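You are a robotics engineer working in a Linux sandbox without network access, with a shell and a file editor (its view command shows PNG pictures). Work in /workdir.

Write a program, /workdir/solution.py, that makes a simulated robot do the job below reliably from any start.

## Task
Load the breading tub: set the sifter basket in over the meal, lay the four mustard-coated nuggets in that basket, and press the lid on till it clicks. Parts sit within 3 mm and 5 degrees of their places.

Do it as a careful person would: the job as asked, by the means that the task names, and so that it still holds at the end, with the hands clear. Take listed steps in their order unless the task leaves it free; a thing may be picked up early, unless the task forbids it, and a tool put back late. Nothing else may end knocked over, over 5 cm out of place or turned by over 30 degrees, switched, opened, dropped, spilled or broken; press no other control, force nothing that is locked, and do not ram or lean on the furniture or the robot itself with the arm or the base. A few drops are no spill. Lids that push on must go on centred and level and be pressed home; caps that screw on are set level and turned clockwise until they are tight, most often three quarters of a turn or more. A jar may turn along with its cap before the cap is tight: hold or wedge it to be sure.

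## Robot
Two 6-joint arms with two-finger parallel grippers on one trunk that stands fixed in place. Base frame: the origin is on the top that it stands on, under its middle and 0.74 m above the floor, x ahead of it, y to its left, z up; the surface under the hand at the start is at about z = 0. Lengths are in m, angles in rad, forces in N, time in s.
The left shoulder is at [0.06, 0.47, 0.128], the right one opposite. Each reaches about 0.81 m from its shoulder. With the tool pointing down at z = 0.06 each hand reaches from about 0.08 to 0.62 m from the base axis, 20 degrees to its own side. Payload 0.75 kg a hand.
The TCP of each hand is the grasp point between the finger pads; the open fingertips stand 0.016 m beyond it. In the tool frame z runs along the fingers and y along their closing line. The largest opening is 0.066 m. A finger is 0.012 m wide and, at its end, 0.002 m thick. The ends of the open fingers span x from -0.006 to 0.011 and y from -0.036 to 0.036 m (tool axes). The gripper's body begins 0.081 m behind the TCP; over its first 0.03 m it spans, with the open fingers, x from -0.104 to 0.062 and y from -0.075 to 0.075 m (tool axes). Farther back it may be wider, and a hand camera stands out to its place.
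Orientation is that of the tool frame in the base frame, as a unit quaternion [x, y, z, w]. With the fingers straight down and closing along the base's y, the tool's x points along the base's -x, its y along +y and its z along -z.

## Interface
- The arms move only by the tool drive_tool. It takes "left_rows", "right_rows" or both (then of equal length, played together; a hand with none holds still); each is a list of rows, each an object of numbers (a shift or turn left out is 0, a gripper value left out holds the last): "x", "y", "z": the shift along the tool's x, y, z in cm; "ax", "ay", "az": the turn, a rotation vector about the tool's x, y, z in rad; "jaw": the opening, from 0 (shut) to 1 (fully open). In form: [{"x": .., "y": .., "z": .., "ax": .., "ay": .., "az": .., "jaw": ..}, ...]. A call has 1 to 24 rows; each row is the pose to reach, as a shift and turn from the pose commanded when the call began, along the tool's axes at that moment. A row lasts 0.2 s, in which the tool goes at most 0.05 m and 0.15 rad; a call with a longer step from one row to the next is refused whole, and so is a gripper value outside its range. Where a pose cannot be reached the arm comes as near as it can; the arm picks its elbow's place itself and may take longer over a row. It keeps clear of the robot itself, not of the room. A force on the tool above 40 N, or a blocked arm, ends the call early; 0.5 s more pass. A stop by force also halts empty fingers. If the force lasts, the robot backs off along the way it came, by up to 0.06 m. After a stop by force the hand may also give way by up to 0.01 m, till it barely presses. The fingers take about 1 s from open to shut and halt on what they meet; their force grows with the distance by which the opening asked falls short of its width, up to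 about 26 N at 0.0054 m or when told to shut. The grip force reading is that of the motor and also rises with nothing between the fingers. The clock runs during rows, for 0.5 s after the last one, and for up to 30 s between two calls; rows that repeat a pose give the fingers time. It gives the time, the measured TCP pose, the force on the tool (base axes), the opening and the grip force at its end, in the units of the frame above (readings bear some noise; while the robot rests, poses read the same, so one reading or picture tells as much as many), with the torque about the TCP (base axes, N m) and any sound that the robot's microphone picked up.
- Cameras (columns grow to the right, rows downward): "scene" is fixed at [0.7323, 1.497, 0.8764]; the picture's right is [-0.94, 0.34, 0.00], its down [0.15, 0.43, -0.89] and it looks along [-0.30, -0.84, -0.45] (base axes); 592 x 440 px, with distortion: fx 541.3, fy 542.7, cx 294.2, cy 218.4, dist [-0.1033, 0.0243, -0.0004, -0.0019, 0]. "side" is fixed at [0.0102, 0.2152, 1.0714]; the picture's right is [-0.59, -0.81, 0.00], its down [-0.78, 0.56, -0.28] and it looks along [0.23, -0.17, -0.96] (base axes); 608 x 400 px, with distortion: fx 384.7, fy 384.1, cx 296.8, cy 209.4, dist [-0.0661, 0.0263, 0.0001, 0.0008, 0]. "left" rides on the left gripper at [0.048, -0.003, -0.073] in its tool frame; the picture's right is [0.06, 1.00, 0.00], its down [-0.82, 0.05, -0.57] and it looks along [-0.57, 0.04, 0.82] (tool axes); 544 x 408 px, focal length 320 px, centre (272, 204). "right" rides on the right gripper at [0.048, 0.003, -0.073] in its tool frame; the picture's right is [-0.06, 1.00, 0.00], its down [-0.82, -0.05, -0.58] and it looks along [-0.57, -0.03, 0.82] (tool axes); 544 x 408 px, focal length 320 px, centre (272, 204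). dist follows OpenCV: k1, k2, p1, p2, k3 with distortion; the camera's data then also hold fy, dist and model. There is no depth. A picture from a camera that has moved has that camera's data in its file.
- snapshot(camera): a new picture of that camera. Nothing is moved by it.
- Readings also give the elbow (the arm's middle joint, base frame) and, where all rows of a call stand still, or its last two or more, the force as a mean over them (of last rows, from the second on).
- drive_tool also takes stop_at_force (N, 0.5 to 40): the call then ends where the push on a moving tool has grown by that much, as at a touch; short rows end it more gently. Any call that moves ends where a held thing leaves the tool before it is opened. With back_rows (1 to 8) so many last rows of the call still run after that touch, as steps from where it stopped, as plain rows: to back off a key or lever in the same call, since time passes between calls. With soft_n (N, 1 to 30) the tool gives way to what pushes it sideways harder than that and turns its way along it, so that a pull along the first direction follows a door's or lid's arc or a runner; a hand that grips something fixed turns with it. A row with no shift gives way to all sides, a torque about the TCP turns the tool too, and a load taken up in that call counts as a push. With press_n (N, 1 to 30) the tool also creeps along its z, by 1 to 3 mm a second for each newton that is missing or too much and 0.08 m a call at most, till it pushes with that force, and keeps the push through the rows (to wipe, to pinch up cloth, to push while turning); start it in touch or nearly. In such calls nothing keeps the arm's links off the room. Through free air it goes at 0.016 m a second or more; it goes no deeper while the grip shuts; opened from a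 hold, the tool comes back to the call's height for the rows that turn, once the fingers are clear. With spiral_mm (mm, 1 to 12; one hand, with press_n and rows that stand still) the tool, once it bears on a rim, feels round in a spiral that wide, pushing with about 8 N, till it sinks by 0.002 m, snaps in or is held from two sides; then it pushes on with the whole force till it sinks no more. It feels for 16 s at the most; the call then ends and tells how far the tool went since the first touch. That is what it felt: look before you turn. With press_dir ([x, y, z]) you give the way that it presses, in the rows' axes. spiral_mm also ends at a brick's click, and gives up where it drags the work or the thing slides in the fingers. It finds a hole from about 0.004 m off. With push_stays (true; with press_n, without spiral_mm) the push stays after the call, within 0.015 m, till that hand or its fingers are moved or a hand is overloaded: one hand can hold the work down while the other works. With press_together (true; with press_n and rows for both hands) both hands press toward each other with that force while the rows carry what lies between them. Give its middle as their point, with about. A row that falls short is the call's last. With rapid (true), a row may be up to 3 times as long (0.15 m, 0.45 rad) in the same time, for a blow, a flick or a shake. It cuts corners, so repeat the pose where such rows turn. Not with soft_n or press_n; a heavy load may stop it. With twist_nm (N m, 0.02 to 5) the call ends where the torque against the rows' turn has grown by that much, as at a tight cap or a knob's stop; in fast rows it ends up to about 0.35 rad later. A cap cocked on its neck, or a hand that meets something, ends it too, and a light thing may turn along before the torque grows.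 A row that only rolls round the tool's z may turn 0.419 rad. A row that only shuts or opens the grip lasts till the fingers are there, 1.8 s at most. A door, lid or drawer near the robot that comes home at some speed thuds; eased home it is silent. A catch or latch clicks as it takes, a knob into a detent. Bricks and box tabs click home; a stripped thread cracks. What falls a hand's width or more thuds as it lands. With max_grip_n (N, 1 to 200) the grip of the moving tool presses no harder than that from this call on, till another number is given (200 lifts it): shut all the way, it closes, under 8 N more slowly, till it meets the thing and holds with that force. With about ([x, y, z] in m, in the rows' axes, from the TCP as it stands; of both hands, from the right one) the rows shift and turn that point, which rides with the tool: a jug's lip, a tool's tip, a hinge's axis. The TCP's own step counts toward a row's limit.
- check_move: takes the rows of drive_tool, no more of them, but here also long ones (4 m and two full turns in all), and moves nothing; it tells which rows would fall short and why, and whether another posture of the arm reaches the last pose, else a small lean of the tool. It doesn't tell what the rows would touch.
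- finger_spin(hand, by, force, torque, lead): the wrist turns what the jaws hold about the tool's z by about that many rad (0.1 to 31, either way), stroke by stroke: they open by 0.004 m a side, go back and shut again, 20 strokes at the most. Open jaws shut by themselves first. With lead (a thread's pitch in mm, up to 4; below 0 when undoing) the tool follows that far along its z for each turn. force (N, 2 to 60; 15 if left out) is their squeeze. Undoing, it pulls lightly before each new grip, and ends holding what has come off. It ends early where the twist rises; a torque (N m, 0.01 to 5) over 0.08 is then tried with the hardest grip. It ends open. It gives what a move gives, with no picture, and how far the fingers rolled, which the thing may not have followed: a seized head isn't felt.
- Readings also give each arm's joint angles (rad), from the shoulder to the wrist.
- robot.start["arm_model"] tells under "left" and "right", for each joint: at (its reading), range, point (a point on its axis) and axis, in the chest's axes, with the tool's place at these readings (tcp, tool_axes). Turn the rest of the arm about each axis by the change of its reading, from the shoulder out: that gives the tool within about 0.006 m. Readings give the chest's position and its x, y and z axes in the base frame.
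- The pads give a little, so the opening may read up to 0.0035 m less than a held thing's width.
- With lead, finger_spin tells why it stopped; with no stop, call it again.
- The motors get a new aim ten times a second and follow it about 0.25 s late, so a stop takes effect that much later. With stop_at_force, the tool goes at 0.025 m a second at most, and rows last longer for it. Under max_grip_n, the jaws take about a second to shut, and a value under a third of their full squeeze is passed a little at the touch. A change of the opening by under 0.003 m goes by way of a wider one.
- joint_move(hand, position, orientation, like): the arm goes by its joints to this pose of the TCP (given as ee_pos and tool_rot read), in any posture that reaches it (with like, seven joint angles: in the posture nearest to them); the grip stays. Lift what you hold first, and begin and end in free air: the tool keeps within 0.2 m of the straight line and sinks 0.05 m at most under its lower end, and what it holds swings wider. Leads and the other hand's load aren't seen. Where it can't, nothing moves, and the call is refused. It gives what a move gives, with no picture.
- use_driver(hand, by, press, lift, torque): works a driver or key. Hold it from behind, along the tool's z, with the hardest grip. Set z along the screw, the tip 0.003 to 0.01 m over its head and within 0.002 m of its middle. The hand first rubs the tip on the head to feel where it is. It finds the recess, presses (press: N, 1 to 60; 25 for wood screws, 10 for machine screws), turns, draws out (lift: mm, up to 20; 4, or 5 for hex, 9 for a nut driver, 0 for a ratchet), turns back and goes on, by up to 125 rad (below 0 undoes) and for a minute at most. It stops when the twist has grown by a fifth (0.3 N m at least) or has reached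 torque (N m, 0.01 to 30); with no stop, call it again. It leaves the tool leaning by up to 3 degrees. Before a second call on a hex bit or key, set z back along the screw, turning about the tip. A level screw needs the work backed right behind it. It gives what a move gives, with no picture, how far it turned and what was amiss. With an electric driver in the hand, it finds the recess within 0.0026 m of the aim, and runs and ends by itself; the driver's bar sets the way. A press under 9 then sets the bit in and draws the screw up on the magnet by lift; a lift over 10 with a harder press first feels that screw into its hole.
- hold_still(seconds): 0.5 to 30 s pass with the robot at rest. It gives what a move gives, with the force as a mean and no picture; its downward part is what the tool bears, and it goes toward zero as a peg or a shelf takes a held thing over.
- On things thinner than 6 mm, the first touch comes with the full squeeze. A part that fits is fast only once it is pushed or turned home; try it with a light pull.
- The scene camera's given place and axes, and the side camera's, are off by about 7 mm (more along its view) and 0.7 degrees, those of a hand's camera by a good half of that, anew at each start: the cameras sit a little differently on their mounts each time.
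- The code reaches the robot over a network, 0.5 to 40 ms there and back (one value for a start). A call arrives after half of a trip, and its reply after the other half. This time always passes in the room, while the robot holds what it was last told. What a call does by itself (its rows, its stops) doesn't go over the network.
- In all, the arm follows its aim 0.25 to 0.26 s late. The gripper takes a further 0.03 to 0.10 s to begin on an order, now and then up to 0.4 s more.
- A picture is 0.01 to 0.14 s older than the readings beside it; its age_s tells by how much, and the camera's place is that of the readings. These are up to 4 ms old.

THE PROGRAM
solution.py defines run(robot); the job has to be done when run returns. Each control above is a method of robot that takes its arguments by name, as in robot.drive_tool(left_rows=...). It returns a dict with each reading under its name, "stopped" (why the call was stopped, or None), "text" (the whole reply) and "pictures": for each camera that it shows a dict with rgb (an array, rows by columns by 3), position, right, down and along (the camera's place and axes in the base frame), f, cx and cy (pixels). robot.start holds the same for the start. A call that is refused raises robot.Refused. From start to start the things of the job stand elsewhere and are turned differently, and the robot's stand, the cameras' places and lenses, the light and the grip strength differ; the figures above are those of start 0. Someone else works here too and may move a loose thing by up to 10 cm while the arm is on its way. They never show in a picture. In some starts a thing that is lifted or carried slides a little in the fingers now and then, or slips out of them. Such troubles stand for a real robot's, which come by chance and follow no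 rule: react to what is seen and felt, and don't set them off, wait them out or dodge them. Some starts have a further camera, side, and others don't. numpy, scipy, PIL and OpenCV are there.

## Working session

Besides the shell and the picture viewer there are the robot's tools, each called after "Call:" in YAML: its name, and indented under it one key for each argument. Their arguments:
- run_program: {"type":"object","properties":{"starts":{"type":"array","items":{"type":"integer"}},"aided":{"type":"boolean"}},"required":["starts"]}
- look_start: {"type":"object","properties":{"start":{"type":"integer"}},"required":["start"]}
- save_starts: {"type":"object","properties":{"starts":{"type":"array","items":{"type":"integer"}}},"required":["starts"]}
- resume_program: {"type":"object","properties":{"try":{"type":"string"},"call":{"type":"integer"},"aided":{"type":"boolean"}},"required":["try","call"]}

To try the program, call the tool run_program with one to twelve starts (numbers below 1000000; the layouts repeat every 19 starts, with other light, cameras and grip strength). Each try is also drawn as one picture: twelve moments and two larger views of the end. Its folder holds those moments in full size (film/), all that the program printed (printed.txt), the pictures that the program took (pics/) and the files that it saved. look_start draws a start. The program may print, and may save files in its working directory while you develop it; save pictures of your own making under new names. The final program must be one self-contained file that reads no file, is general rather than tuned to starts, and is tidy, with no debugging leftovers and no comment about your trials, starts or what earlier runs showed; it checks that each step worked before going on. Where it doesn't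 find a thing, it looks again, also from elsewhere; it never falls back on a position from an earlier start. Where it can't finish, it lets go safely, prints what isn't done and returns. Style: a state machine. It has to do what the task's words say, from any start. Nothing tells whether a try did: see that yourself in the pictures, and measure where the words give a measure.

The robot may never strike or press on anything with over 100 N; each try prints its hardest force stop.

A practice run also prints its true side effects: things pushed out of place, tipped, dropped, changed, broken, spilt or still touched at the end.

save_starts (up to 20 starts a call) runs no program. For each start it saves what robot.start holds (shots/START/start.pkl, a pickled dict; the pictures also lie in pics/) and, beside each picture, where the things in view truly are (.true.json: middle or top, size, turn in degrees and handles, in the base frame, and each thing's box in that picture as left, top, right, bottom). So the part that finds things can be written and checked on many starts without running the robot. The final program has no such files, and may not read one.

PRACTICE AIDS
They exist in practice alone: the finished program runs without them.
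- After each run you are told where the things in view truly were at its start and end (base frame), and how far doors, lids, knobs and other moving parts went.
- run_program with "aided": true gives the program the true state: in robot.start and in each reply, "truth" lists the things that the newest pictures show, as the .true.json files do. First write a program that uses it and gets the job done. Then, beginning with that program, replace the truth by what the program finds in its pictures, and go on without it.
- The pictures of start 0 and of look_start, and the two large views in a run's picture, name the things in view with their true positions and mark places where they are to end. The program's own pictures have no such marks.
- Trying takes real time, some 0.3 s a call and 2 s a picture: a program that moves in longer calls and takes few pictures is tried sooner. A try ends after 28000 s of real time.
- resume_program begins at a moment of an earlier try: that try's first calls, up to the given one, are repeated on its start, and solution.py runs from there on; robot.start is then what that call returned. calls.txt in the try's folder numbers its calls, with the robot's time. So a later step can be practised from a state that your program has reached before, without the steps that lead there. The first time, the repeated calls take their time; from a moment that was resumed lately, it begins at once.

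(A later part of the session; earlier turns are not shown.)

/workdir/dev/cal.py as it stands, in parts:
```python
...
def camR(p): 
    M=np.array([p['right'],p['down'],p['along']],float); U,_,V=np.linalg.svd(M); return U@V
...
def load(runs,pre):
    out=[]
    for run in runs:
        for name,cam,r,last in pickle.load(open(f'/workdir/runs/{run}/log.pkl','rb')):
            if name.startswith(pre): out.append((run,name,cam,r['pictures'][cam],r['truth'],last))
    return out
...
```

View /workdir/tmp/a.png

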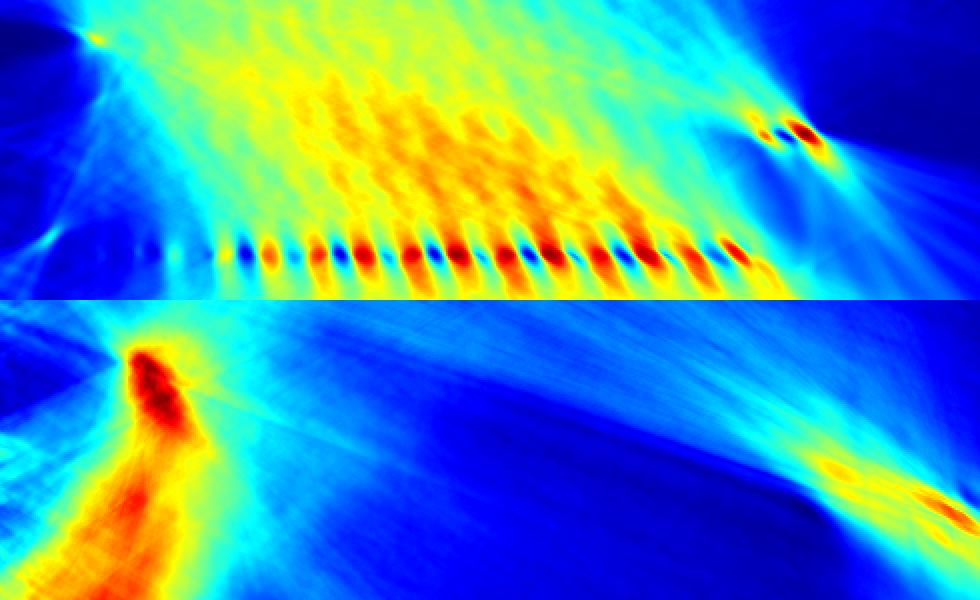

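```bash
cd /workdir/dev; cat > cal_f.py <<'E'
from cal import *
from scipy.ndimage import binary_opening
rows={'left':[],'right':[]}; ims=[]
for s in range(19):
    d=pickle.load(open(f'/workdir/shots/{s}/start.pkl','rb'))
    for h in rows:
        p=d['pictures'][h]; Rt=Rot.from_quat(d[h+'_tool_rot']).as_matrix(); t=np.array(d[h+'_ee_pos'])
        cp=Rt.T@(p['position']-t); cr=camR(p)@Rt
        v=cv2.GaussianBlur(p['rgb'],(0,0),.7).max(2)
        m=binary_opening(v<62,np.ones((5,5)))
        n,l=cv2.connectedComponents(m.astype('uint8')); out=[]
        for sg,seed in ((1,(250,90)),(-1,(250,480))):
            lab=np.bincount(l[200:260,:120].ravel() if sg>0 else l[200:260,430:].ravel())[1:].argmax()+1
            y,x=np.nonzero(l==lab); k=y<215; y=y[k];x=x[k]
            i=(sg*x*.6-y).argmax(); j=(sg*x+.1*y).argmax(); out+=[x[i],y[i],x[j],y[j]]
        rows[h].append(out); print(s,h,np.round(cp*1000,1),np.round(cr[2],3),p['f'],p['cx'],p['cy'],p['rgb'].shape[:2],d[h+'_width'],out and list(map(int,out)),int(np.median(v[l==lab])),int(np.percentile(v[l==lab],99))) if s<6 else 0
for h in rows: print(h,np.mean(rows[h],0),np.std(rows[h],0))
E
python3 cal_f.py
```

```text
0 left [ 47.4  -2.  -73.2] [-0.574  0.036  0.818] 320.5 272.0 204.0 (408, 544) 0.0662 [176, 130, 179, 162, 401, 142, 394, 174] 21 48
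0 right [ 48.2   2.6 -73.2] [-0.575 -0.035  0.817] 320.5 272.0 204.0 (408, 544) 0.0662 [172, 148, 179, 177, 395, 134, 390, 164] 28 54
1 left [ 47.7  -1.9 -73.1] [-0.574  0.034  0.818] 320.5 272.0 204.0 (408, 544) 0.0657 [163, 145, 168, 174, 381, 156, 375, 187] 23 49
1 right [ 48.    2.7 -73.5] [-0.573 -0.034  0.819] 320.5 272.0 204.0 (408, 544) 0.0662 [163, 166, 170, 192, 373, 153, 370, 182] 27 49
2 left [ 47.3  -3.3 -73. ] [-0.573  0.034  0.819] 320.5 272.0 204.0 (408, 544) 0.0661 [178, 124, 181, 154, 394, 138, 387, 167] 25 51
2 right [ 47.7   3.  -73.1] [-0.575 -0.034  0.818] 320.5 272.0 204.0 (408, 544) 0.066 [171, 135, 178, 163, 384, 123, 380, 153] 24 53
3 left [ 47.   -2.4 -73.4] [-0.573  0.034  0.819] 320.5 272.0 204.0 (408, 544) 0.0662 [175, 129, 177, 158, 387, 141, 381, 171] 29 52
3 right [ 47.9   2.7 -73.2] [-0.573 -0.035  0.819] 320.5 272.0 204.0 (408, 544) 0.066 [158, 148, 165, 178, 378, 135, 374, 165] 31 56
4 left [ 47.7  -3.9 -73.3] [-0.575  0.036  0.818] 320.5 272.0 204.0 (408, 544) 0.0661 [184, 133, 187, 166, 411, 147, 402, 177] 22 57
4 right [ 47.4   3.3 -73.2] [-0.576 -0.035  0.817] 320.5 272.0 204.0 (408, 544) 0.0661 [161, 136, 168, 169, 402, 121, 396, 154] 21 49
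5 left [ 48.1  -2.1 -73.1] [-0.576  0.033  0.817] 320.5 272.0 204.0 (408, 544) 0.066 [169, 138, 172, 166, 387, 150, 381, 179] 30 52
5 right [ 46.2   2.8 -70.6] [-0.576 -0.036  0.817] 320.5 272.0 204.0 (408, 544) 0.0659 [174, 158, 179, 185, 376, 147, 373, 173] 28 54
left [165.1579 135.7895 168.8421 166.4211 388.1053 148.4737 381.2105 178.4737] [ 9.3542  7.2951  8.7975  6.4995 11.2432  6.7541 10.6206  6.0903]
right [162.2105 148.6842 169.1579 178.     381.7368 135.8421 377.9474 166.0526] [11.2791  8.4234 10.3784  7.8539 10.6269  9.0395  9.725   7.7763]
```

```bash
cd /workdir; mkdir -p src; cat > src/00_head.py <<'E'
"""Load the breading tub: basket in, four nuggets in the basket, lid pressed on.

The arms' readings lie some millimetres and degrees off the truth, so all fine work is
measured in the hand cameras, relative to the fingers or to the tub. One hand carries a round
part while the other hand's camera watches it go in.
"""
import itertools
from dataclasses import dataclass, field

import cv2
import numpy as np
from scipy import ndimage
from scipy.spatial.transform import Rotation

UP = np.array([0.0, 0.0, 1.0])

E
cat > src/10_geom.py <<'E'

class Setback(Exception):
    """A step went wrong in a way that calls for a fresh look and another try."""


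# ---------------------------------------------------------------- geometry

def turn(vector):
    return Rotation.from_rotvec(vector).as_matrix()


def turn_vector(matrix):
    return Rotation.from_matrix(matrix).as_rotvec()


def norm(vector):
    return float(np.linalg.norm(vector))


def unit(vector):
    return np.asarray(vector, float) / max(norm(vector), 1e-12)


def wrap(angle):
    return (angle + np.pi) % (2 * np.pi) - np.pi


def level(angle):
    """The horizontal unit vector with this compass angle."""
    return np.array([np.cos(angle), np.sin(angle), 0.0])


def bearing(vector):
    return float(np.arctan2(vector[1], vector[0]))


def at_height(point, z):
    return np.array([point[0], point[1], z])


def apart(a, b):
    """Horizontal distance."""
    return norm(np.asarray(a)[:2] - np.asarray(b)[:2])


def angle_between(a, b):
    return float(np.arctan2(norm(np.cross(a, b)), np.dot(a, b)))


def aligning(a, b):
    """The least rotation that takes direction a to direction b."""
    return turn(unit(np.cross(a, b)) * angle_between(a, b))


def tool_frame(heading, lean=(0.0, 0.0)):
    """Tool axes with the camera looking toward heading; lean swings the fingers that way (rad)."""
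    return turn([lean[1], -lean[0], 0.0]) @ turn(UP * heading) @ np.diag([-1.0, 1.0, -1.0])


def heading_and_lean(frame):
    swing = aligning(-UP, frame[:, 2])
    vector = turn_vector(swing)
    return bearing(-(swing.T @ frame)[:, 0]), np.array([-vector[1], vector[0]])

E
cat > src/20_arm.py <<'E'

# ---------------------------------------------------------------- arms

JOINTS = [0, 1, 3, 4, 5, 6]           # the moving ones among an arm's seven readings
FLANGE = np.array([[0.0, 0.0, 1.0], [0.0, 1.0, 0.0], [-1.0, 0.0, 0.0]])
OPENING = 0.066


class Arm:
    """One arm. Its joints stick within a band round their aim, so each is aimed past its goal."""

    def __init__(self, rig, name):
        self.rig, self.name = rig, name
        model = rig.robot.start["arm_model"][name]
        points = np.array(model["point"])
        self.shoulder = points[1] + rig.robot.start["chest position"]
        self.side = np.sign(model["axis"][0][2])
        self.upper = norm(points[3] - points[1])
        self.fore = norm(points[5] - points[3])
        self.hand = norm(model["tcp"] - points[5])
        rise = np.arctan2((points[3] - points[1])[2],
                          (points[3] - points[1]) @ level(self.side * model["at"][0]))
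        self.crook = np.pi / 2 - model["at"][1] - rise
        self.limits = np.array(model["range"])[JOINTS] + [0.06, -0.06]
        self.limits[4, 0] = 0.2       # stay off the wrist's singular pose
        self.learnt = np.zeros((2, 6))
        self.aim = self.joints - self.band(self.joints).mean(0)
        self.mount = np.zeros(3)      # the camera's offset from its given place, in its own axes

    def reading(self, key):
        return np.array(self.rig.reply[f"{self.name}_{key}"], float)

    @property
    def position(self):
        return self.reading("ee_pos")

    @property
    def frame(self):
        return Rotation.from_quat(self.reading("tool_rot")).as_matrix()

    @property
    def joints(self):
        return self.reading("joint angles")[JOINTS]

    @property
    def width(self):
        return float(self.reading("width"))

    def azimuth(self, point):
        return bearing(point - self.shoulder)

    def forward(self, q):
        rise = np.pi / 2 - self.crook - q[1]
        slope = np.pi / 2 - q[1] - q[2]
        out = level(self.side * q[0])
        wrist = (self.shoulder + self.upper * (np.cos(rise) * out + np.sin(rise) * UP)
                 + self.fore * (np.cos(slope) * out + np.sin(slope) * UP))
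        frame = (Rotation.from_euler("ZY", [self.side * q[0], -slope]) * Rotation.from_euler(
            "XYX", [self.side * q[3], q[4], self.side * q[5]])).as_matrix() @ FLANGE
        return wrist + self.hand * frame[:, 2], frame

    def inverse(self, position, frame, spare=0.004):
        """Joint angles for a pose, or None if it isn't in reach with this much to spare."""
        span = position - self.hand * frame[:, 2] - self.shoulder
        length = norm(span)
        if not 0.1 + spare < length < self.upper + self.fore - spare:
            return None
        lift = np.arccos((self.upper**2 + length**2 - self.fore**2) / (2 * self.upper * length))
        inner = np.arccos((self.upper**2 + self.fore**2 - length**2) / (2 * self.upper * self.fore))
        rise = np.arctan2(span[2], norm(span[:2])) + lift
        slope = rise + inner - np.pi
        forearm = Rotation.from_euler("ZY", [bearing(span), -slope]).as_matrix()
        a, b, c = Rotation.from_matrix(forearm.T @ frame @ FLANGE.T).as_euler("XYX")
        q = np.array([self.side * bearing(span), np.pi / 2 - self.crook - rise,
                      rise - slope + self.crook, self.side * a, b, self.side * c])
        inside = np.all(q > self.limits[:, 0] + 5 * spare) and np.all(q < self.limits[:, 1] - 5 * spare)
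        return q if inside and abs(a) < 1.7 else None

    def reaches(self, position, frame, spare=0.012):
        return self.inverse(position, frame, spare) is not None

    def band(self, q):
        """How far each joint rests from its aim after rising (row 0) and after falling (row 1)."""
        elbow = self.upper * np.sin(q[1] + self.crook)
        hand = self.hand * np.sin(q[1] + q[2] + q[4])
        rising = [-5, 2 + 25 * elbow, 2, -3, -4 + 35 * hand, -6]
        falling = [5, 18 + 80 * elbow + 30 * hand, 20 + 60 * hand, 3, 70 * hand, 6]
        return np.array([rising, falling]) / 1000 + self.learnt

    def drive(self, aims, jaw=None, **options):
        """Run one row for each set of joint aims; returns why it was stopped, if it was."""
        start, axes = self.forward(self.aim)
        rows = []
        for aim in aims:
            position, frame = self.forward(aim)
            values = [*(axes.T @ (position - start) * 100), *turn_vector(axes.T @ frame)]
            rows.append(dict(zip(("x", "y", "z", "ax", "ay", "az"), map(float, values))))
            if jaw is not None:
                rows[-1]["jaw"] = float(np.clip(jaw / OPENING, 0, 1))
        stopped = self.rig.call("drive_tool", **{f"{self.name}_rows": rows}, **options)["stopped"]
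        self.aim = aims[-1]
        if stopped:
            self.aim = self.joints - self.band(self.joints).mean(0)
        return stopped

    def route(self, position, frame, speed):
        """Joint angles along a straight line, eased at both ends; the wrist rolls the free way."""
        ends = []
        for point, axes in ((self.position, self.frame), (position, frame)):
            heading, lean = heading_and_lean(axes)
            wrist = point - self.hand * axes[:, 2]
            ends.append(np.r_[point, self.azimuth(wrist) + wrap(heading - self.azimuth(wrist)), lean])
        change = ends[1] - ends[0]
        count = 1 + int(np.ceil(max(norm(change[:3]) / (speed * 0.2), norm(change[3:]) / 0.1)))
        steps = np.minimum(np.minimum(np.arange(1, count + 2), np.arange(count + 1, 0, -1)), 2.0)
        path = []
        for share in np.cumsum(steps) / steps.sum():
            way = ends[0] + share * change
            path.append(self.inverse(way[:3], tool_frame(way[3], way[4:]), 0.002))
        if path[-1] is None:
            raise Setback(f"the {self.name} hand can't reach {np.round(position, 3)}")
        return [q for q in path if q is not None]

    def follow(self, path, jaw=None, learn=True, **options):
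        """Lead the joints along a path, each aimed beyond it by its friction."""
        for first in range(0, len(path), 10):
            before = self.joints
            q, aim, aims, way = before, self.aim, [], np.zeros(6)
            for goal in path[first:first + 10]:
                moves = np.abs(goal - q) > 0.0008
                way = np.where(moves, np.sign(goal - q), way)
                band = self.band(goal)
                ahead = np.where(moves, goal - np.where(way > 0, band[0], band[1]), aim)
                (p0, r0), (p1, r1) = self.forward(aim), self.forward(ahead)
                parts = int(np.ceil(max(norm(p1 - p0) / 0.045, norm(turn_vector(r0.T @ r1)) / 0.135, 0.1)))
                aims += [aim + (ahead - aim) * (i + 1) / parts for i in range(parts)]
                q, aim = np.where(moves, goal, q), ahead
            for i in range(0, len(aims), 24):
                stopped = self.drive(aims[i:i + 24], jaw, **options)
                if stopped:
                    return stopped
            if learn:
                miss = np.clip(self.joints - q, -0.012, 0.012)
                self.learnt[0] += np.where(way > 0, 0.8 * miss, 0)
                self.learnt[1] += np.where(way < 0, 0.8 * miss, 0)
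        return None

    def move(self, position, frame=None, speed=0.16, jaw=None, within=None):
        """Go straight through free air; with within, correct until the reading is that near."""
        frame = self.frame if frame is None else frame
        for _ in range(5 if within else 1):
            stopped = self.follow(self.route(position, frame, speed), jaw)
            miss = self.position - position
            if stopped or norm(miss) > 0.03:
                raise Setback(f"the {self.name} hand was stopped ({stopped or 'fell short'})")
            if within and norm(miss * [1, 1, 0.5]) < within:
                break

    def grip(self, opening, **options):
        self.drive([self.aim] * 3, opening, **options)

    def reset_aim(self):
        """In free air, after a stop: give the arm an absolute aim, so that it is known again."""
        position, frame = self.forward(self.aim)
        self.rig.call("joint_move", hand=self.name, position=position.tolist(),
                      orientation=Rotation.from_matrix(frame).as_quat().tolist(),
                      like=np.insert(self.aim, 2, 0.0).tolist())


class Rig:
    """The robot with its newest readings."""

    def __init__(self, robot):
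        self.robot, self.reply = robot, robot.start
        self.left, self.right = Arm(self, "left"), Arm(self, "right")
        self.arms = (self.left, self.right)

    def call(self, control, **arguments):
        try:
            self.reply = getattr(self.robot, control)(**arguments)
        except self.robot.Refused as refusal:
            raise Setback(f"{control} was refused: {refusal}") from refusal
        return self.reply

    def other(self, arm):
        return self.right if arm is self.left else self.left

E
cat > dev/t1.py <<'E'
def run(robot):
    np.set_printoptions(precision=1,suppress=True,linewidth=160)
    rig=Rig(robot); n=[0]
    oc=rig.call
    def cc(*a,**k): n[0]+=1; return oc(*a,**k)
    rig.call=cc
    for a in rig.arms:
        print((a.forward(a.joints)[0]-a.position)*1000, (a.inverse(a.position,a.frame)-a.joints)*1000)
        a.reset_aim()
    rig.right.move(np.array([.3,-.4,.25]),tool_frame(.3))
    a=rig.left; rng=np.random.default_rng(1)
    for p,l in (([.3,.2,.16],0),([.305,-.096,.16],.45),([.35,-.11,.16],.6)):
        p=np.array(p); az=a.azimuth(p); R=tool_frame(az,l*level(az)[:2])
        a.move(p,R); print('big',(a.position-p)*1000)
        for k in range(8):
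            q=p+rng.normal(size=3)*(.006 if k<4 else .002); n[0]=0; out=[]
            for it in range(3):
                a.move(q,R,speed=.05); out.append((a.position-q)*1000)
            print(*out,np.degrees(turn_vector(a.frame@R.T)))
        for dz in (-.01,-.02,-.04,0):
            a.move(p+UP*dz,R,speed=.04); print('dz',dz,(a.position-p-UP*dz)*1000)
        print(a.learnt*1000)
E
cat src/00_head.py src/10_geom.py src/20_arm.py dev/t1.py > solution.py
```

```text
(no output)
```

Call:
run_program:
  starts: [4]

```text
start 4: the program ran to its end; ended at 116 s after 92 calls; force stops 0; side effects: none; picture: runs/005_start4/film.png
truly, at the start (base frame, m): breading tub middle [0.208, -0.096, 0.046], turned -154.0 degrees; sifter basket middle [0.317, 0.171, 0.032], turned 25.0 degrees; mustard-coated catfish nugget middle [0.346, -0.402, 0.016], turned -102.0 degrees; mustard-coated catfish nugget middle [0.49, -0.365, 0.011], turned 126.0 degrees; mustard-coated catfish nugget middle [0.458, -0.096, 0.011], turned 3.0 degrees; mustard-coated catfish nugget middle [0.221, -0.297, 0.011], turned -73.0 degrees; breading tub lid middle [0.419, 0.457, 0.027], turned 30.0 degrees; green drying board middle [0.369, 0.284, 0.004], turned -94.0 degrees; square glass dish middle [0.355, -0.355, 0.014], turned -90.0 degrees; breading tub leaflet middle [0.617, -0.083, 0.133], turned -89.0 degrees
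truly, at the end (base frame, m): breading tub middle [0.208, -0.096, 0.046], turned -154.0 degrees; sifter basket middle [0.317, 0.171, 0.032], turned 25.0 degrees; mustard-coated catfish nugget middle [0.346, -0.402, 0.016], turned -102.0 degrees; mustard-coated catfish nugget middle [0.49, -0.365, 0.011], turned 126.0 degrees; mustard-coated catfish nugget middle [0.458, -0.096, 0.011], turned 3.0 degrees; mustard-coated catfish nugget middle [0.221, -0.297, 0.011], turned -73.0 degrees; breading tub lid middle [0.419, 0.457, 0.027], turned 30.0 degrees; square glass dish middle [0.355, -0.355, 0.014], turned -90.0 degrees; breading tub leaflet middle [0.617, -0.083, 0.133], turned -89.0 degrees; green drying board middle [0.369, 0.284, 0.004], turned -94.0 degrees
[-0.1  0.1 -0.3] [-0.   0.1 -1.   0.1  0.3  1. ]
[ 0.1  0.  -0.4] [ 0.  -0.2 -1.1  0.3  1.2  1.1]
big [ 0.1 -0.4  0.3]
[ 0.6 -1.   0.2] [-0.4  0.2  0.9] [-0.5  0.5  0.7] [0.  0.1 0.2]
[ 0.9 -2.1  1.3] [-0.7 -0.1  0.4] [ 0.5 -1.   0.3] [ 0.2  0.2 -0. ]
[-0.4  0.6 -0.8] [ 0.   0.3 -0.3] [ 1.2 -1.   0.5] [-0.2 -0.2  0.3]
[0.9 1.4 0.7] [0.6 0.7 0.9] [-1.2 -0.9  0.7] [ 0.  0. -0.]
[ 0.3  0.  -0.7] [-0.   0.2  0.6] [-0.7 -0.2  0.6] [ 0.   0.1 -0. ]
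[-0.4 -1.6  1.1] [ 1.2 -0.4 -0. ] [ 0.5  0.3 -0.4] [-0.1 -0.2 -0. ]
[-0.5 -0.3  0.5] [-0.7 -0.1  0.5] [-0.  -0.6  0.2] [-0.  -0.1  0.1]
[-0.  -0.4 -0. ] [ 0.2  0.5 -0.2] [-0.1  0.7 -0.3] [ 0.2 -0.2 -0. ]
dz -0.01 [2.  0.7 1.6]
dz -0.02 [ 0.6 -0.4  0.5]
dz -0.04 [ 0.1 -1.7 -0. ]
dz 0 [-0.1  0.1  0.5]
[[-3.   3.5 -3.   1.1  6.8 -2.1]
 [-0.3  0.9 -6.3 -4.5 -1.2 -5.7]]
big [-0.5 -2.7  1.9]
[2.  0.  3.3] [-0.2 -1.2 -0.5] [ 0.1  0.  -0.3] [-0.  -0.2  0.1]
[0.5 0.2 1.1] [0.1 0.3 0.8] [-0.1  0.2 -0.2] [ 0.3 -0.1 -0.2]
[-0.4  0.2  0.2] [ 0.6 -0.7 -0.2] [ 1.4  0.9 -0.4] [0.2 0.1 0.2]
[-0.3 -0.3  0.6] [ 0.8  1.7 -2. ] [ 1.7  0.4 -0.5] [ 0.3 -0.1 -0.2]
[-3.  -0.2 -1.5] [-1.1  0.3  1.7] [ 0.9 -1.3  0.9] [-0.4 -0.2  0.1]
[-0.3  0.1  0.7] [-0.   0.4  1.7] [-0.1  0.1  1. ] [-0.1  0.1 -0. ]
[ 0.5  0.6 -1.9] [-1.   0.5 -1.2] [-0.4 -1.   0.9] [-0.1  0.1 -0.1]
[ 1.8 -1.2  0.7] [ 1.1 -0.7  0.5] [-0.3 -1.4  1. ] [-0.3 -0.4 -0.1]
dz -0.01 [-1.2  0.8 -5.9]
dz -0.02 [-0.5  0.2  0. ]
dz -0.04 [-0.3 -1.3  3.2]
dz 0 [-1.1 -1.2 -0.7]
[[ 0.2  5.  -2.   0.3 -2.   4.4]
 [-1.4  1.  -6.3 -2.7 -1.3 -4.2]]
big [-1.1 -1.1  2.2]
[ 0.  -1.6  0.7] [-0.7  1.9 -1.6] [-1.1  0.3 -0.4] [-0.2  0.6  0. ]
[-0.7  0.8  2.1] [-0.5 -1.2  0.8] [0.7 0.6 0.3] [-0.  -0.1  0.1]
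[ 0.1 -0.3  0.9] [ 0.7 -0.8  1.3] [-0.6 -0.6 -1.6] [-0.1  0.1 -0. ]
[1.5 1.1 1.6] [-1.2  0.6 -3.7] [-0.7 -2.7  0.2] [-0.5 -0.3 -0.1]
[-0.8 -0.2  1.1] [0.3 0.5 1.1] [0.2 0.1 1.5] [-0.   0.2 -0.3]
[-0.9 -1.8  0.4] [ 2.8 -0.2  2.5] [1.1 0.2 1. ] [-0.4 -0.   0.5]
[-0.7  0.5  0.2] [-0.5  0.7 -3.1] [-0.2 -0.8  3.5] [-0.3 -0.3 -0.3]
[ 1.  -0.6  1.3] [0.4 2.5 1. ] [1.2 0.8 2.4] [-0.1 -0.3 -0.1]
dz -0.01 [-0.3  0.  -0.3]
dz -0.02 [-0.5 -1.2 -0.4]
dz -0.04 [-0.8 -0.6 -2.3]
dz 0 [-0.7 -2.4  4.6]
[[ -0.7   2.8  -1.7   1.6   6.3  -1.1]
 [  0.8  -1.1 -14.5  -2.   -2.5  -7.3]]
```

```bash
cd /workdir; cat runs/005*/printed.txt | head -24
```

```text
[-0.1  0.1 -0.3] [-0.   0.1 -1.   0.1  0.3  1. ]
[ 0.1  0.  -0.4] [ 0.  -0.2 -1.1  0.3  1.2  1.1]
big [ 0.1 -0.4  0.3]
[ 0.6 -1.   0.2] [-0.4  0.2  0.9] [-0.5  0.5  0.7] [0.  0.1 0.2]
[ 0.9 -2.1  1.3] [-0.7 -0.1  0.4] [ 0.5 -1.   0.3] [ 0.2  0.2 -0. ]
[-0.4  0.6 -0.8] [ 0.   0.3 -0.3] [ 1.2 -1.   0.5] [-0.2 -0.2  0.3]
[0.9 1.4 0.7] [0.6 0.7 0.9] [-1.2 -0.9  0.7] [ 0.  0. -0.]
[ 0.3  0.  -0.7] [-0.   0.2  0.6] [-0.7 -0.2  0.6] [ 0.   0.1 -0. ]
[-0.4 -1.6  1.1] [ 1.2 -0.4 -0. ] [ 0.5  0.3 -0.4] [-0.1 -0.2 -0. ]
[-0.5 -0.3  0.5] [-0.7 -0.1  0.5] [-0.  -0.6  0.2] [-0.  -0.1  0.1]
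[-0.  -0.4 -0. ] [ 0.2  0.5 -0.2] [-0.1  0.7 -0.3] [ 0.2 -0.2 -0. ]
dz -0.01 [2.  0.7 1.6]
dz -0.02 [ 0.6 -0.4  0.5]
dz -0.04 [ 0.1 -1.7 -0. ]
dz 0 [-0.1  0.1  0.5]
[[-3.   3.5 -3.   1.1  6.8 -2.1]
 [-0.3  0.9 -6.3 -4.5 -1.2 -5.7]]
big [-0.5 -2.7  1.9]
[2.  0.  3.3] [-0.2 -1.2 -0.5] [ 0.1  0.  -0.3] [-0.  -0.2  0.1]
[0.5 0.2 1.1] [0.1 0.3 0.8] [-0.1  0.2 -0.2] [ 0.3 -0.1 -0.2]
[-0.4  0.2  0.2] [ 0.6 -0.7 -0.2] [ 1.4  0.9 -0.4] [0.2 0.1 0.2]
[-0.3 -0.3  0.6] [ 0.8  1.7 -2. ] [ 1.7  0.4 -0.5] [ 0.3 -0.1 -0.2]
[-3.  -0.2 -1.5] [-1.1  0.3  1.7] [ 0.9 -1.3  0.9] [-0.4 -0.2  0.1]
[-0.3  0.1  0.7] [-0.   0.4  1.7] [-0.1  0.1  1. ] [-0.1  0.1 -0. ]
```

```bash
cd /workdir; python3 - <<'E'
import sys; sys.path.insert(0,'dev')
import numpy as np
np.set_printoptions(precision=5,suppress=True)
from scipy.spatial.transform import Rotation as Rot
import pickle
d=pickle.load(open('shots/0/start.pkl','rb')); p=d['pictures']['right']; Rt=Rot.from_quat(d['right_tool_rot']).as_matrix()
A=np.array([p['right'],p['down'],p['along']])@Rt; c=np.array([.0477,.0029,-.0732])
for u,y in (((158.6,148.6),-.0331),((165.5,178.2),-.0331),((379.8,135.8),.0331),((376.0,166.2),.0331)):
    r=A.T@[(u[0]-271.5)/320.5,(u[1]-203.5)/320.5,1]; print(c+r*(y-c[1])/r[1])
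print(A)
E
cat > src/30_vision.py <<'E'

# ---------------------------------------------------------------- pictures

TIP_CORNERS = np.array([[0.0055, -1, 0.0143], [-0.0050, -1, 0.0143],
                        [0.0055, 1, 0.0143], [-0.0050, 1, 0.0143]])   # y in half openings


class Picture:
    """A hand camera's picture, placed where the arm's readings say that it was taken."""

    def __init__(self, shot, mount=np.zeros(3), tcp=None, frame=None):
        self.rgb = np.ascontiguousarray(shot["rgb"])
        self.axes = Rotation.from_matrix([shot["right"], shot["down"], shot["along"]]).as_matrix()
        self.eye = shot["position"] + mount @ self.axes
        self.focal, self.middle = shot["f"], np.array([shot["cx"], shot["cy"]]) - 0.5
        self.tcp, self.frame = tcp, frame
        red, green, blue = np.log(self.rgb.astype(np.float32) + 12).transpose(2, 0, 1)
        light = (red + green + blue) / 3
        self.maps = {"light": light, "white": np.minimum(red, blue), "red": red - green,
                     "grey": blue - red, "pink": red - 1.5 * green + 0.5 * blue + 0.25 * light}
        dark = cv2.GaussianBlur(self.rgb, (0, 0), 0.7).max(2) < 62
        self.dark = cv2.morphologyEx(dark.astype(np.uint8), cv2.MORPH_OPEN, np.ones((5, 5)))
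        labels, _ = ndimage.label(self.dark)
        border = np.r_[labels[150:, 0], labels[150:, -1], labels[-1]]
        robot = np.isin(labels, border[border > 0]).astype(np.uint8)
        self.clear = 1 - cv2.dilate(robot, np.ones((7, 7)))
        self.clear[:3], self.clear[-3:], self.clear[:, :3], self.clear[:, -3:] = 0, 0, 0, 0

    def project(self, points):
        seen = (points - self.eye) @ self.axes.T
        return seen[..., :2] / np.maximum(seen[..., 2:], 1e-3) * self.focal + self.middle

    def slopes(self, points, normals):
        """Pixels by which each point's image moves along its normal for a shift of the point."""
        seen = (points - self.eye) @ self.axes.T
        depth = -(normals * seen[:, :2]).sum(1) / seen[:, 2]
        return np.c_[normals, depth] * (self.focal / seen[:, 2:]) @ self.axes

    def on_plane(self, pixels, z):
        rays = np.insert((np.asarray(pixels, float) - self.middle) / self.focal, 2, 1.0, axis=-1) @ self.axes
        return self.eye + rays * (z - self.eye[2]) / np.minimum(rays[..., 2:], -1e-3)

    @staticmethod
    def sample(image, pixels):
        flat = np.clip(pixels, -9, 9999).astype(np.float32).reshape(len(pixels), -1, 2)
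        values = cv2.remap(image, flat, None, cv2.INTER_LINEAR, borderMode=cv2.BORDER_REPLICATE)
        return values.reshape(pixels.shape[:-1] + image.shape[2:])

    def shows(self, pixels):
        return self.sample(self.clear, pixels) > 0

    def plan_view(self, centre, half, cell):
        """A level grid round centre: its points and their pixels."""
        steps = np.arange(-half, half + cell / 2, cell)
        grid = centre + np.stack([*np.meshgrid(steps, steps), np.zeros((len(steps),) * 2)], -1)
        return grid, self.project(grid)


def camera_offset(picture, opening):
    """How far the camera sits off its given place, from the corners of the open fingertips."""
    labels, _ = ndimage.label(picture.dark)
    seen = []
    for sign, patch in ((1, labels[200:260, :120]), (-1, labels[200:260, -120:])):
        if not patch.any():
            return None
        rows, columns = np.nonzero(labels[:215] == np.bincount(patch[patch > 0]).argmax())
        for score in (0.6 * sign * columns - rows, sign * columns + 0.1 * rows):
            seen.append([columns[score.argmax()], rows[score.argmax()]])
    corners = picture.tcp + TIP_CORNERS * [1, opening / 2, 1] @ picture.frame.T
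    shift = np.zeros(3)
    for _ in range(4):
        miss = (seen - picture.project(corners + shift)).ravel()
        slopes = picture.slopes(np.repeat(corners + shift, 2, 0), np.tile(np.eye(2), (4, 1)))
        shift += np.linalg.lstsq(slopes, miss, rcond=None)[0]
    return -picture.axes @ shift if np.abs(miss).max() < 5 and norm(shift) < 0.02 else None


# ---------------------------------------------------------------- round parts

@dataclass(frozen=True)
class Ring:
    """A circular edge of a part: the named map falls (sign 1) or rises on the way outward."""
    radius: float
    height: float
    map: str
    sign: int = 1
    side: str = "all"        # or "far" or "near": the stretch on which it is an edge
    fine: bool = False       # used only once the fit is close
    under: tuple = ()        # radius and height of an opening that it is seen through
    rounding: float = 0.0


@dataclass(frozen=True)
class Shape:
    name: str
    rings: tuple
    radius: float
    height: float
    grip_height: float = 0.0
    knob: float = 0.0        # the knob's diameter
    seat: float = 0.0        # height of its foot in the loaded tub


@dataclass
class Pose:
    """A round part: the middle of its foot and its axis; score is the share of edges found."""
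    foot: np.ndarray
    axis: np.ndarray = field(default_factory=UP.copy)
    score: float = 0.0
    count: int = 0

    def up(self, height):
        return self.foot + height * self.axis

    @property
    def tilt(self):
        return angle_between(self.axis, UP)


RIM_Z, RIM_INNER, RIM_OUTER = 0.092, 0.0875, 0.0905
RIM = (Ring(0.0907, RIM_Z, "grey"), Ring(0.0874, RIM_Z, "grey", -1, fine=True))
TUB = Shape("tub", (Ring(0.0755, 0.0225, "pink"), *RIM), RIM_OUTER, RIM_Z)
GRID = tuple(Ring(0.0288 + 0.0094 * i + edge, 0.004, "white", sign, fine=True, under=(0.0775, 0.028))
             for i in range(5) for edge, sign in ((0.0, 1), (0.005, -1)))
BASKET = Shape("basket", (Ring(0.0825, 0.028, "white"), Ring(0.0787, 0.028, "white", -1, "far", True), *GRID),
               0.0825, 0.048, grip_height=0.042, knob=0.023, seat=0.037)
LID = Shape("lid", (Ring(0.0955, 0.011, "red", side="far", rounding=0.002),
                    Ring(0.0975, 0.0, "red", side="near")),
            0.0975, 0.04, grip_height=0.034, knob=0.036, seat=0.083)


def ring_edges(picture, pose, ring, reach, hidden=None):
    """Search across a ring. Returns its points in the part's axes, their normals in the picture,
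    the edge pixels, and which of them are real edges."""
    angles = np.linspace(0, 2 * np.pi, 120 if ring.radius > 0.072 else 45, endpoint=False)
    outward = np.c_[np.cos(angles), np.sin(angles), 0 * angles]
    local = outward * ring.radius + UP * ring.height
    swing = aligning(UP, pose.axis)
    to_eye = (picture.eye - pose.foot) @ swing - local
    facing = (to_eye * outward).sum(1) > 0
    keep = {"all": facing | True, "near": facing, "far": ~facing}[ring.side]
    if ring.under:
        passing = local + to_eye * (ring.under[1] - ring.height) / np.maximum(to_eye[:, 2:], 1e-4)
        keep &= np.hypot(passing[:, 0], passing[:, 1]) < ring.under[0]
    tangents = np.cross(UP, outward)
    across = np.cross(tangents, to_eye)
    across /= np.linalg.norm(across, axis=1, keepdims=True)
    local = local + across * ring.rounding * np.sign(to_eye[:, 2:])
    points = pose.foot + local @ swing.T
    pixels = picture.project(points)
    keep &= picture.shows(pixels) & ((points - picture.eye) @ picture.axes[2] > 0.02)
    if hidden is not None:
        keep &= ~hidden(points)
    if not keep.any():
        return np.zeros((0, 3)), np.zeros((0, 2)), np.zeros((0, 2)), np.zeros(0, bool)
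    local, points, pixels = local[keep], points[keep], pixels[keep]
    along = picture.project(points + 1e-4 * tangents[keep] @ swing.T) - pixels
    along /= np.linalg.norm(along, axis=1, keepdims=True)
    normals = along[:, ::-1] * [1, -1]
    normals *= np.sign((picture.slopes(points, normals) * (outward[keep] @ swing.T)).sum(1))[:, None]
    steps = np.arange(-reach - 1, reach + 1.1, 0.5)
    comb = (pixels[:, None, None] + steps[:, None, None] * normals[:, None, None]
            + np.arange(-2, 3)[:, None] * along[:, None, None])
    profile = picture.sample(picture.maps[ring.map], comb).mean(2)
    fall = ndimage.gaussian_filter1d(ring.sign * (profile[:, :-2] - profile[:, 2:]), 1.0, axis=1)
    best = fall[:, 1:-1].argmax(1) + 1
    before, peak, after = (fall[np.arange(len(best)), best + i] for i in (-1, 0, 1))
    offset = steps[best + 1] + 0.25 * (before - after) / np.minimum(before - 2 * peak + after, -1e-6)
    real = (peak >= before) & (peak >= after) & (peak > 0.012)
    return local, normals, pixels + offset[:, None] * normals, real


def fit_rings(picture, rings, guess, reaches, slack=(0.1, 0.03, 0.15), hidden=None):
    """Fit a round part to its edges; slack is how far it may lie from guess: aside, up, tilted."""
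    pose = Pose(guess.foot.copy(), guess.axis.copy())
    stiffness = 1 / np.array(slack)[[0, 0, 1, 2, 2]] ** 2
    for reach in reaches:
        used = [ring for ring in rings if reach <= 2.5 or not ring.fine]
        found = [ring_edges(picture, pose, ring, reach, hidden) for ring in used]
        local, normals, edges, real = (np.concatenate(part) for part in zip(*found))
        if real.sum() < 15:
            return Pose(pose.foot, pose.axis)
        for scale in np.maximum(reach / np.array([2, 3, 4, 6, 8]), 0.35):
            arms = local @ aligning(UP, pose.axis).T
            miss = ((edges - picture.project(pose.foot + arms)) * normals).sum(1)
            slopes = picture.slopes(pose.foot + arms, normals)
            jacobian = np.c_[slopes, np.cross(arms, slopes)[:, :2]]
            weights = real / (1 + (miss / scale) ** 2) ** 1.5
            back = np.r_[guess.foot - pose.foot, np.cross(pose.axis, guess.axis)[:2]]
            step = np.linalg.solve(jacobian.T * weights @ jacobian + np.diag(stiffness),
                                   jacobian.T @ (weights * miss) + stiffness * back)
            pose.foot, pose.axis = pose.foot + step[:3], turn([*step[3:], 0]) @ pose.axis
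    main = np.concatenate([np.full(len(part[3]), not ring.fine) for ring, part in zip(used, found)])
    pose.count = int((real & (np.abs(miss) < 0.9) & main).sum())
    pose.score = pose.count / max(main.sum(), 1)
    return pose


def ring_candidates(picture, ring, centre, half):
    """Places near centre where the picture, seen from above, has an edge like this ring."""
    cell = 0.003
    grid, pixels = picture.plan_view(centre + UP * ring.height, half + ring.radius + 0.02, cell)
    shown = ndimage.binary_erosion(picture.shows(pixels), iterations=2)
    image = cv2.GaussianBlur(picture.sample(picture.maps[ring.map], pixels), (0, 0), 1.2)
    rows, columns = np.gradient(image)
    size = np.hypot(rows, columns) + 0.012
    steps = np.arange(-40, 41) * cell
    x, y = np.meshgrid(steps, steps)
    distance = np.hypot(x, y) + 1e-9
    kernel = np.exp(-((distance - ring.radius) / 0.005) ** 2)
    kernel /= -ring.sign * kernel.sum() * distance
    votes = sum(cv2.filter2D((slope * shown / size).astype(np.float32), -1, kernel * part,
                             borderType=cv2.BORDER_CONSTANT) for slope, part in ((columns, x), (rows, y)))
    votes[np.linalg.norm(grid[..., :2] - centre[:2], axis=-1) > half] = 0
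    peaks = (votes == ndimage.maximum_filter(votes, 7)) & (votes > 0.07)
    return [at_height(point, centre[2]) for point in grid[peaks][np.argsort(-votes[peaks])][:3]]


def looks_like(picture, shape, pose):
    """Whether the colour inside the fitted outline suits the part."""
    points = pose.up(shape.rings[0].height) + np.array(
        [level(a) * r for a in np.linspace(0, 6.2, 40) for r in (0.03, 0.045, 0.06)]) @ aligning(UP, pose.axis).T
    pixels = picture.project(points)
    pixels = pixels[picture.shows(pixels)]
    if len(pixels) < 25:
        return False
    colours = np.log(picture.sample(picture.rgb, pixels) + 12.0)
    if shape is BASKET:
        brightest = colours[np.argsort(-colours[:, 2])[:len(colours) // 5]]
        return np.ptp(np.median(brightest, 0)) < 0.3 and colours[:, 2].std() > 0.1
    red, green, blue = np.median(colours, 0)
    return red - green > 0.6 if shape is LID else 0.05 < red - green < 0.5 and green - blue < 0.4


def find_round(picture, shape, near, half=0.05):
    """The best fit of a shape within half of a pose, or None."""
    best = None
    starts = [near.foot] + ring_candidates(picture, shape.rings[0], near.foot, half + 0.02)
    for foot in starts:
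        guess = Pose(foot, near.axis)
        lead = [ring for ring in shape.rings if ring.map == shape.rings[0].map]
        pose = fit_rings(picture, lead, guess, (14, 10), (0.1, 0.015, 0.03))
        pose = fit_rings(picture, lead, pose, (7, 5), (0.1, 0.03, 0.1))
        pose = fit_rings(picture, shape.rings, pose, (5, 3.5, 2, 1.5))
        if (pose.score > 0.55 and pose.count > 40 and pose.tilt < 0.6 and -0.04 < pose.foot[2] < 0.2
                and looks_like(picture, shape, pose) and (best is None or pose.count > best.count)):
            best = pose
            if best.score > 0.85:
                break
    return best

E
cat > dev/lib.py <<'E'
import glob, pickle, json, numpy as np, cv2, time
np.set_printoptions(precision=1,suppress=True,linewidth=170)
exec(''.join(open(f).read() for f in sorted(glob.glob('/workdir/src/*.py'))))
def startpic(d,h,mount=np.zeros(3)):
    return Picture(d['pictures'][h],mount,np.array(d[h+'_ee_pos']),Rotation.from_quat(d[h+'_tool_rot']).as_matrix())
def overlay(pic,items,s=1):
    im=cv2.resize(pic.rgb[:,:,::-1].copy(),None,fx=s,fy=s,interpolation=cv2.INTER_CUBIC)
    for rings,pose in items:
        for rg in rings:
            if rg.under: continue
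            l,n,e,real=ring_edges(pic,pose,rg,1.5)
            if not len(l): continue
            u=pic.project(pose.foot+l@aligning(UP,pose.axis).T)
            for a,b,r in zip(u,e,real): cv2.circle(im,tuple(((a+.5)*s-.5).round().astype(int)),0 if s==1 else 1,(255,0,0) if r and norm(a-b)<.9 else (0,0,255),-1)
    return im
def sheet(ims,cols,out='/workdir/tmp/a.png'):
    ims=list(ims)
    while len(ims)%cols: ims.append(np.zeros_like(ims[0]))
    cv2.imwrite(out,np.vstack([np.hstack(ims[i:i+cols]) for i in range(0,len(ims),cols)]))
NAMES={'tub':'breading tub','basket':'sifter basket','lid':'breading tub lid'}
E
cat > dev/v1.py <<'E'
exec(open('/workdir/dev/lib.py').read())
M={}
for s in range(19):
    d=pickle.load(open(f'/workdir/shots/{s}/start.pkl','rb'))
    M[s]={h:camera_offset(startpic(d,h),d[h+'_width']) for h in('left','right')}
print(np.mean([m['left'] for m in M.values()],0)*1000,np.std([m['left'] for m in M.values()],0)*1000,np.mean([m['right'] for m in M.values()],0)*1000)
for s in (0,6,14):
    for name,cam,r,last in pickle.load(open(f'/workdir/runs/004_start{s}/log.pkl','rb')):
        shape={'bas':BASKET,'lid':LID,'tub':TUB}[name[:3]]
        t=[t for t in r['truth'] if t['name']==NAMES[shape.name]][0]; c=at_height(t['centre'],t['foot_top_z'][0])
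        pic=Picture(r['pictures'][cam],M[s][cam]); t0=time.time()
        x=find_round(pic,shape,Pose(c+[.03,.03,0]),.08); tcp=np.array(last[cam+'_ee_pos'])
        if x is None: print(s,name,'NONE'); continue
        print(s,name,'%.2f %d'%(x.score,x.count),np.degrees(np.cross(UP,x.axis))[:2],(c+aligning(x.axis,UP)@(tcp-x.foot)-tcp)*1000,end=' |' if name[-1] in '024' else '\n')
print(time.time()-t0)
E
python3 dev/v1.py
```

```text
[ 0.00828 -0.0331   0.01404]
[-0.0012  -0.0331   0.01281]
[0.00682 0.0331  0.01743]
[-0.00328  0.0331   0.01693]
[[-0.06108  0.9981  -0.00023]
 [-0.81579 -0.05012 -0.57633]
 [-0.57517 -0.03499  0.81725]]
[-1.6  2.4  1.6] [2.9 2.  3.6] [-0.1  2.8 -0.3]
0 bas0 1.00 88 [-1.7  3. ] [-0.1 -5.8 -0.5] |0 bas1 1.00 63 [-1.5  2.7] [ 0.6 -5.3 -0.8]
0 bas2 1.00 77 [-1.4  2.8] [ -1.8 -12.7   1.6] |0 bas3 NONE
0 bas4 0.97 112 [-2.1  3.6] [ -8.4 -13.8   3. ] |0 bas5 1.00 84 [-3.   2.6] [ 0.4 -9.6 -2.8]
0 lid0 1.00 86 [-2.4  2.7] [-4.5  3.5  6.1] |0 lid1 1.00 60 [-2.4  2.4] [-2.   2.   4.7]
0 lid2 1.00 77 [-4.   1.1] [-7.1  6.7  2.1] |0 lid3 1.00 81 [-1.1  2.8] [  2.5 -18.2   8.7]
0 tub0 1.00 206 [0.8 2. ] [ 0.3 -6.3 -4.3] |0 tub1 0.98 165 [1.3 2.9] [-4.3 -4.1 -3.5]
0 tub2 0.93 153 [0.8 0. ] [ 5.9 -6.1 -5.5] |0 tub3 0.79 161 [-1.8  0.1] [ 3.5 -7.9 -3.7]
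0 tub4 0.75 152 [-1.1 -1.4] [ 7.3 -7.  -4.7] |0 tub5 0.90 141 [-0.2  0.3] [ 1.1 -6.7 -4.5]
6 bas0 1.00 106 [-2.1 -0.7] [ 1.9  4.9 -0.8] |6 bas1 1.00 67 [-1.7 -1. ] [ 2.7  7.1 -0.6]
6 bas2 1.00 81 [-2.2  0.2] [ 1.   4.1 -2.8] |6 bas3 NONE
6 bas4 0.55 65 [0.9 1.2] [-11.8  29.3 -10.6] |6 bas5 0.99 97 [ 0.1 -1.6] [ 4.6 12.   0.4]
6 lid0 0.97 99 [ 0.1 -1.6] [-3.6  4.7  4.5] |6 lid1 1.00 61 [-0.4 -1.6] [-3.3  2.5  3.1]
6 lid2 1.00 79 [-0.1 -0.9] [-5.6  1.6  0.1] |6 lid3 1.00 82 [-2.1 -0.5] [ 2.9 -1.1  2.6]
6 tub0 1.00 231 [ 0.1 -2. ] [ 3.  -9.6 -0.2] |6 tub1 1.00 201 [ 0.4 -1.6] [ 1.3 -8.6  1.9]
6 tub2 0.90 199 [-0.4 -3.3] [ 7.3 -6.7 -1.8] |6 tub3 0.87 189 [-0.8 -3.3] [  9.8 -15.1  -5.1]
6 tub4 0.80 187 [-1.2 -4.2] [ 11.1 -10.3  -5.6] |6 tub5 0.84 149 [-0.5 -3.1] [ 4.9 -9.5 -2.9]
14 bas0 1.00 91 [-0.5  3.3] [-1.3 -3.8  1.7] |14 bas1 1.00 62 [-0.4  3.2] [-1.9 -3.   0.4]
14 bas2 1.00 78 [-0.  3.] [-3.9 -8.9  1. ] |14 bas3 0.98 88 [-1.9  2.9] [-2.2  2.5 -2.2]
14 bas4 0.65 66 [-1.3  2.5] [ -0.7 -11.    5.6] |14 bas5 1.00 81 [-0.2  3.8] [-3.3 -2.6 -3. ]
14 lid0 1.00 86 [-2.   3.6] [-6.   1.4  3.5] |14 lid1 1.00 60 [-2.   3.4] [-5.1  0.6  3.8]
14 lid2 1.00 79 [-2.7  2.1] [-6.2  7.5  1.2] |14 lid3 1.00 83 [-0.5  2.9] [ -0.8 -14.    3.9]
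14 tub0 1.00 229 [2.6 1.1] [ 3.  -4.8 -2.6] |14 tub1 1.00 200 [2.5 1.1] [ 2.5 -5.8 -0.1]
14 tub2 0.88 202 [2.6 0.9] [ 1.4 -4.4 -5.1] |14 tub3 0.88 179 [2.5 1.8] [ 6.  -2.4 -2.6]
14 tub4 0.81 184 [2.7 1.2] [ 2.7 -1.3 -5.4] |14 tub5 0.88 151 [2.7 1.3] [ 2.6 -4.3 -4. ]
0.16596627235412598
```

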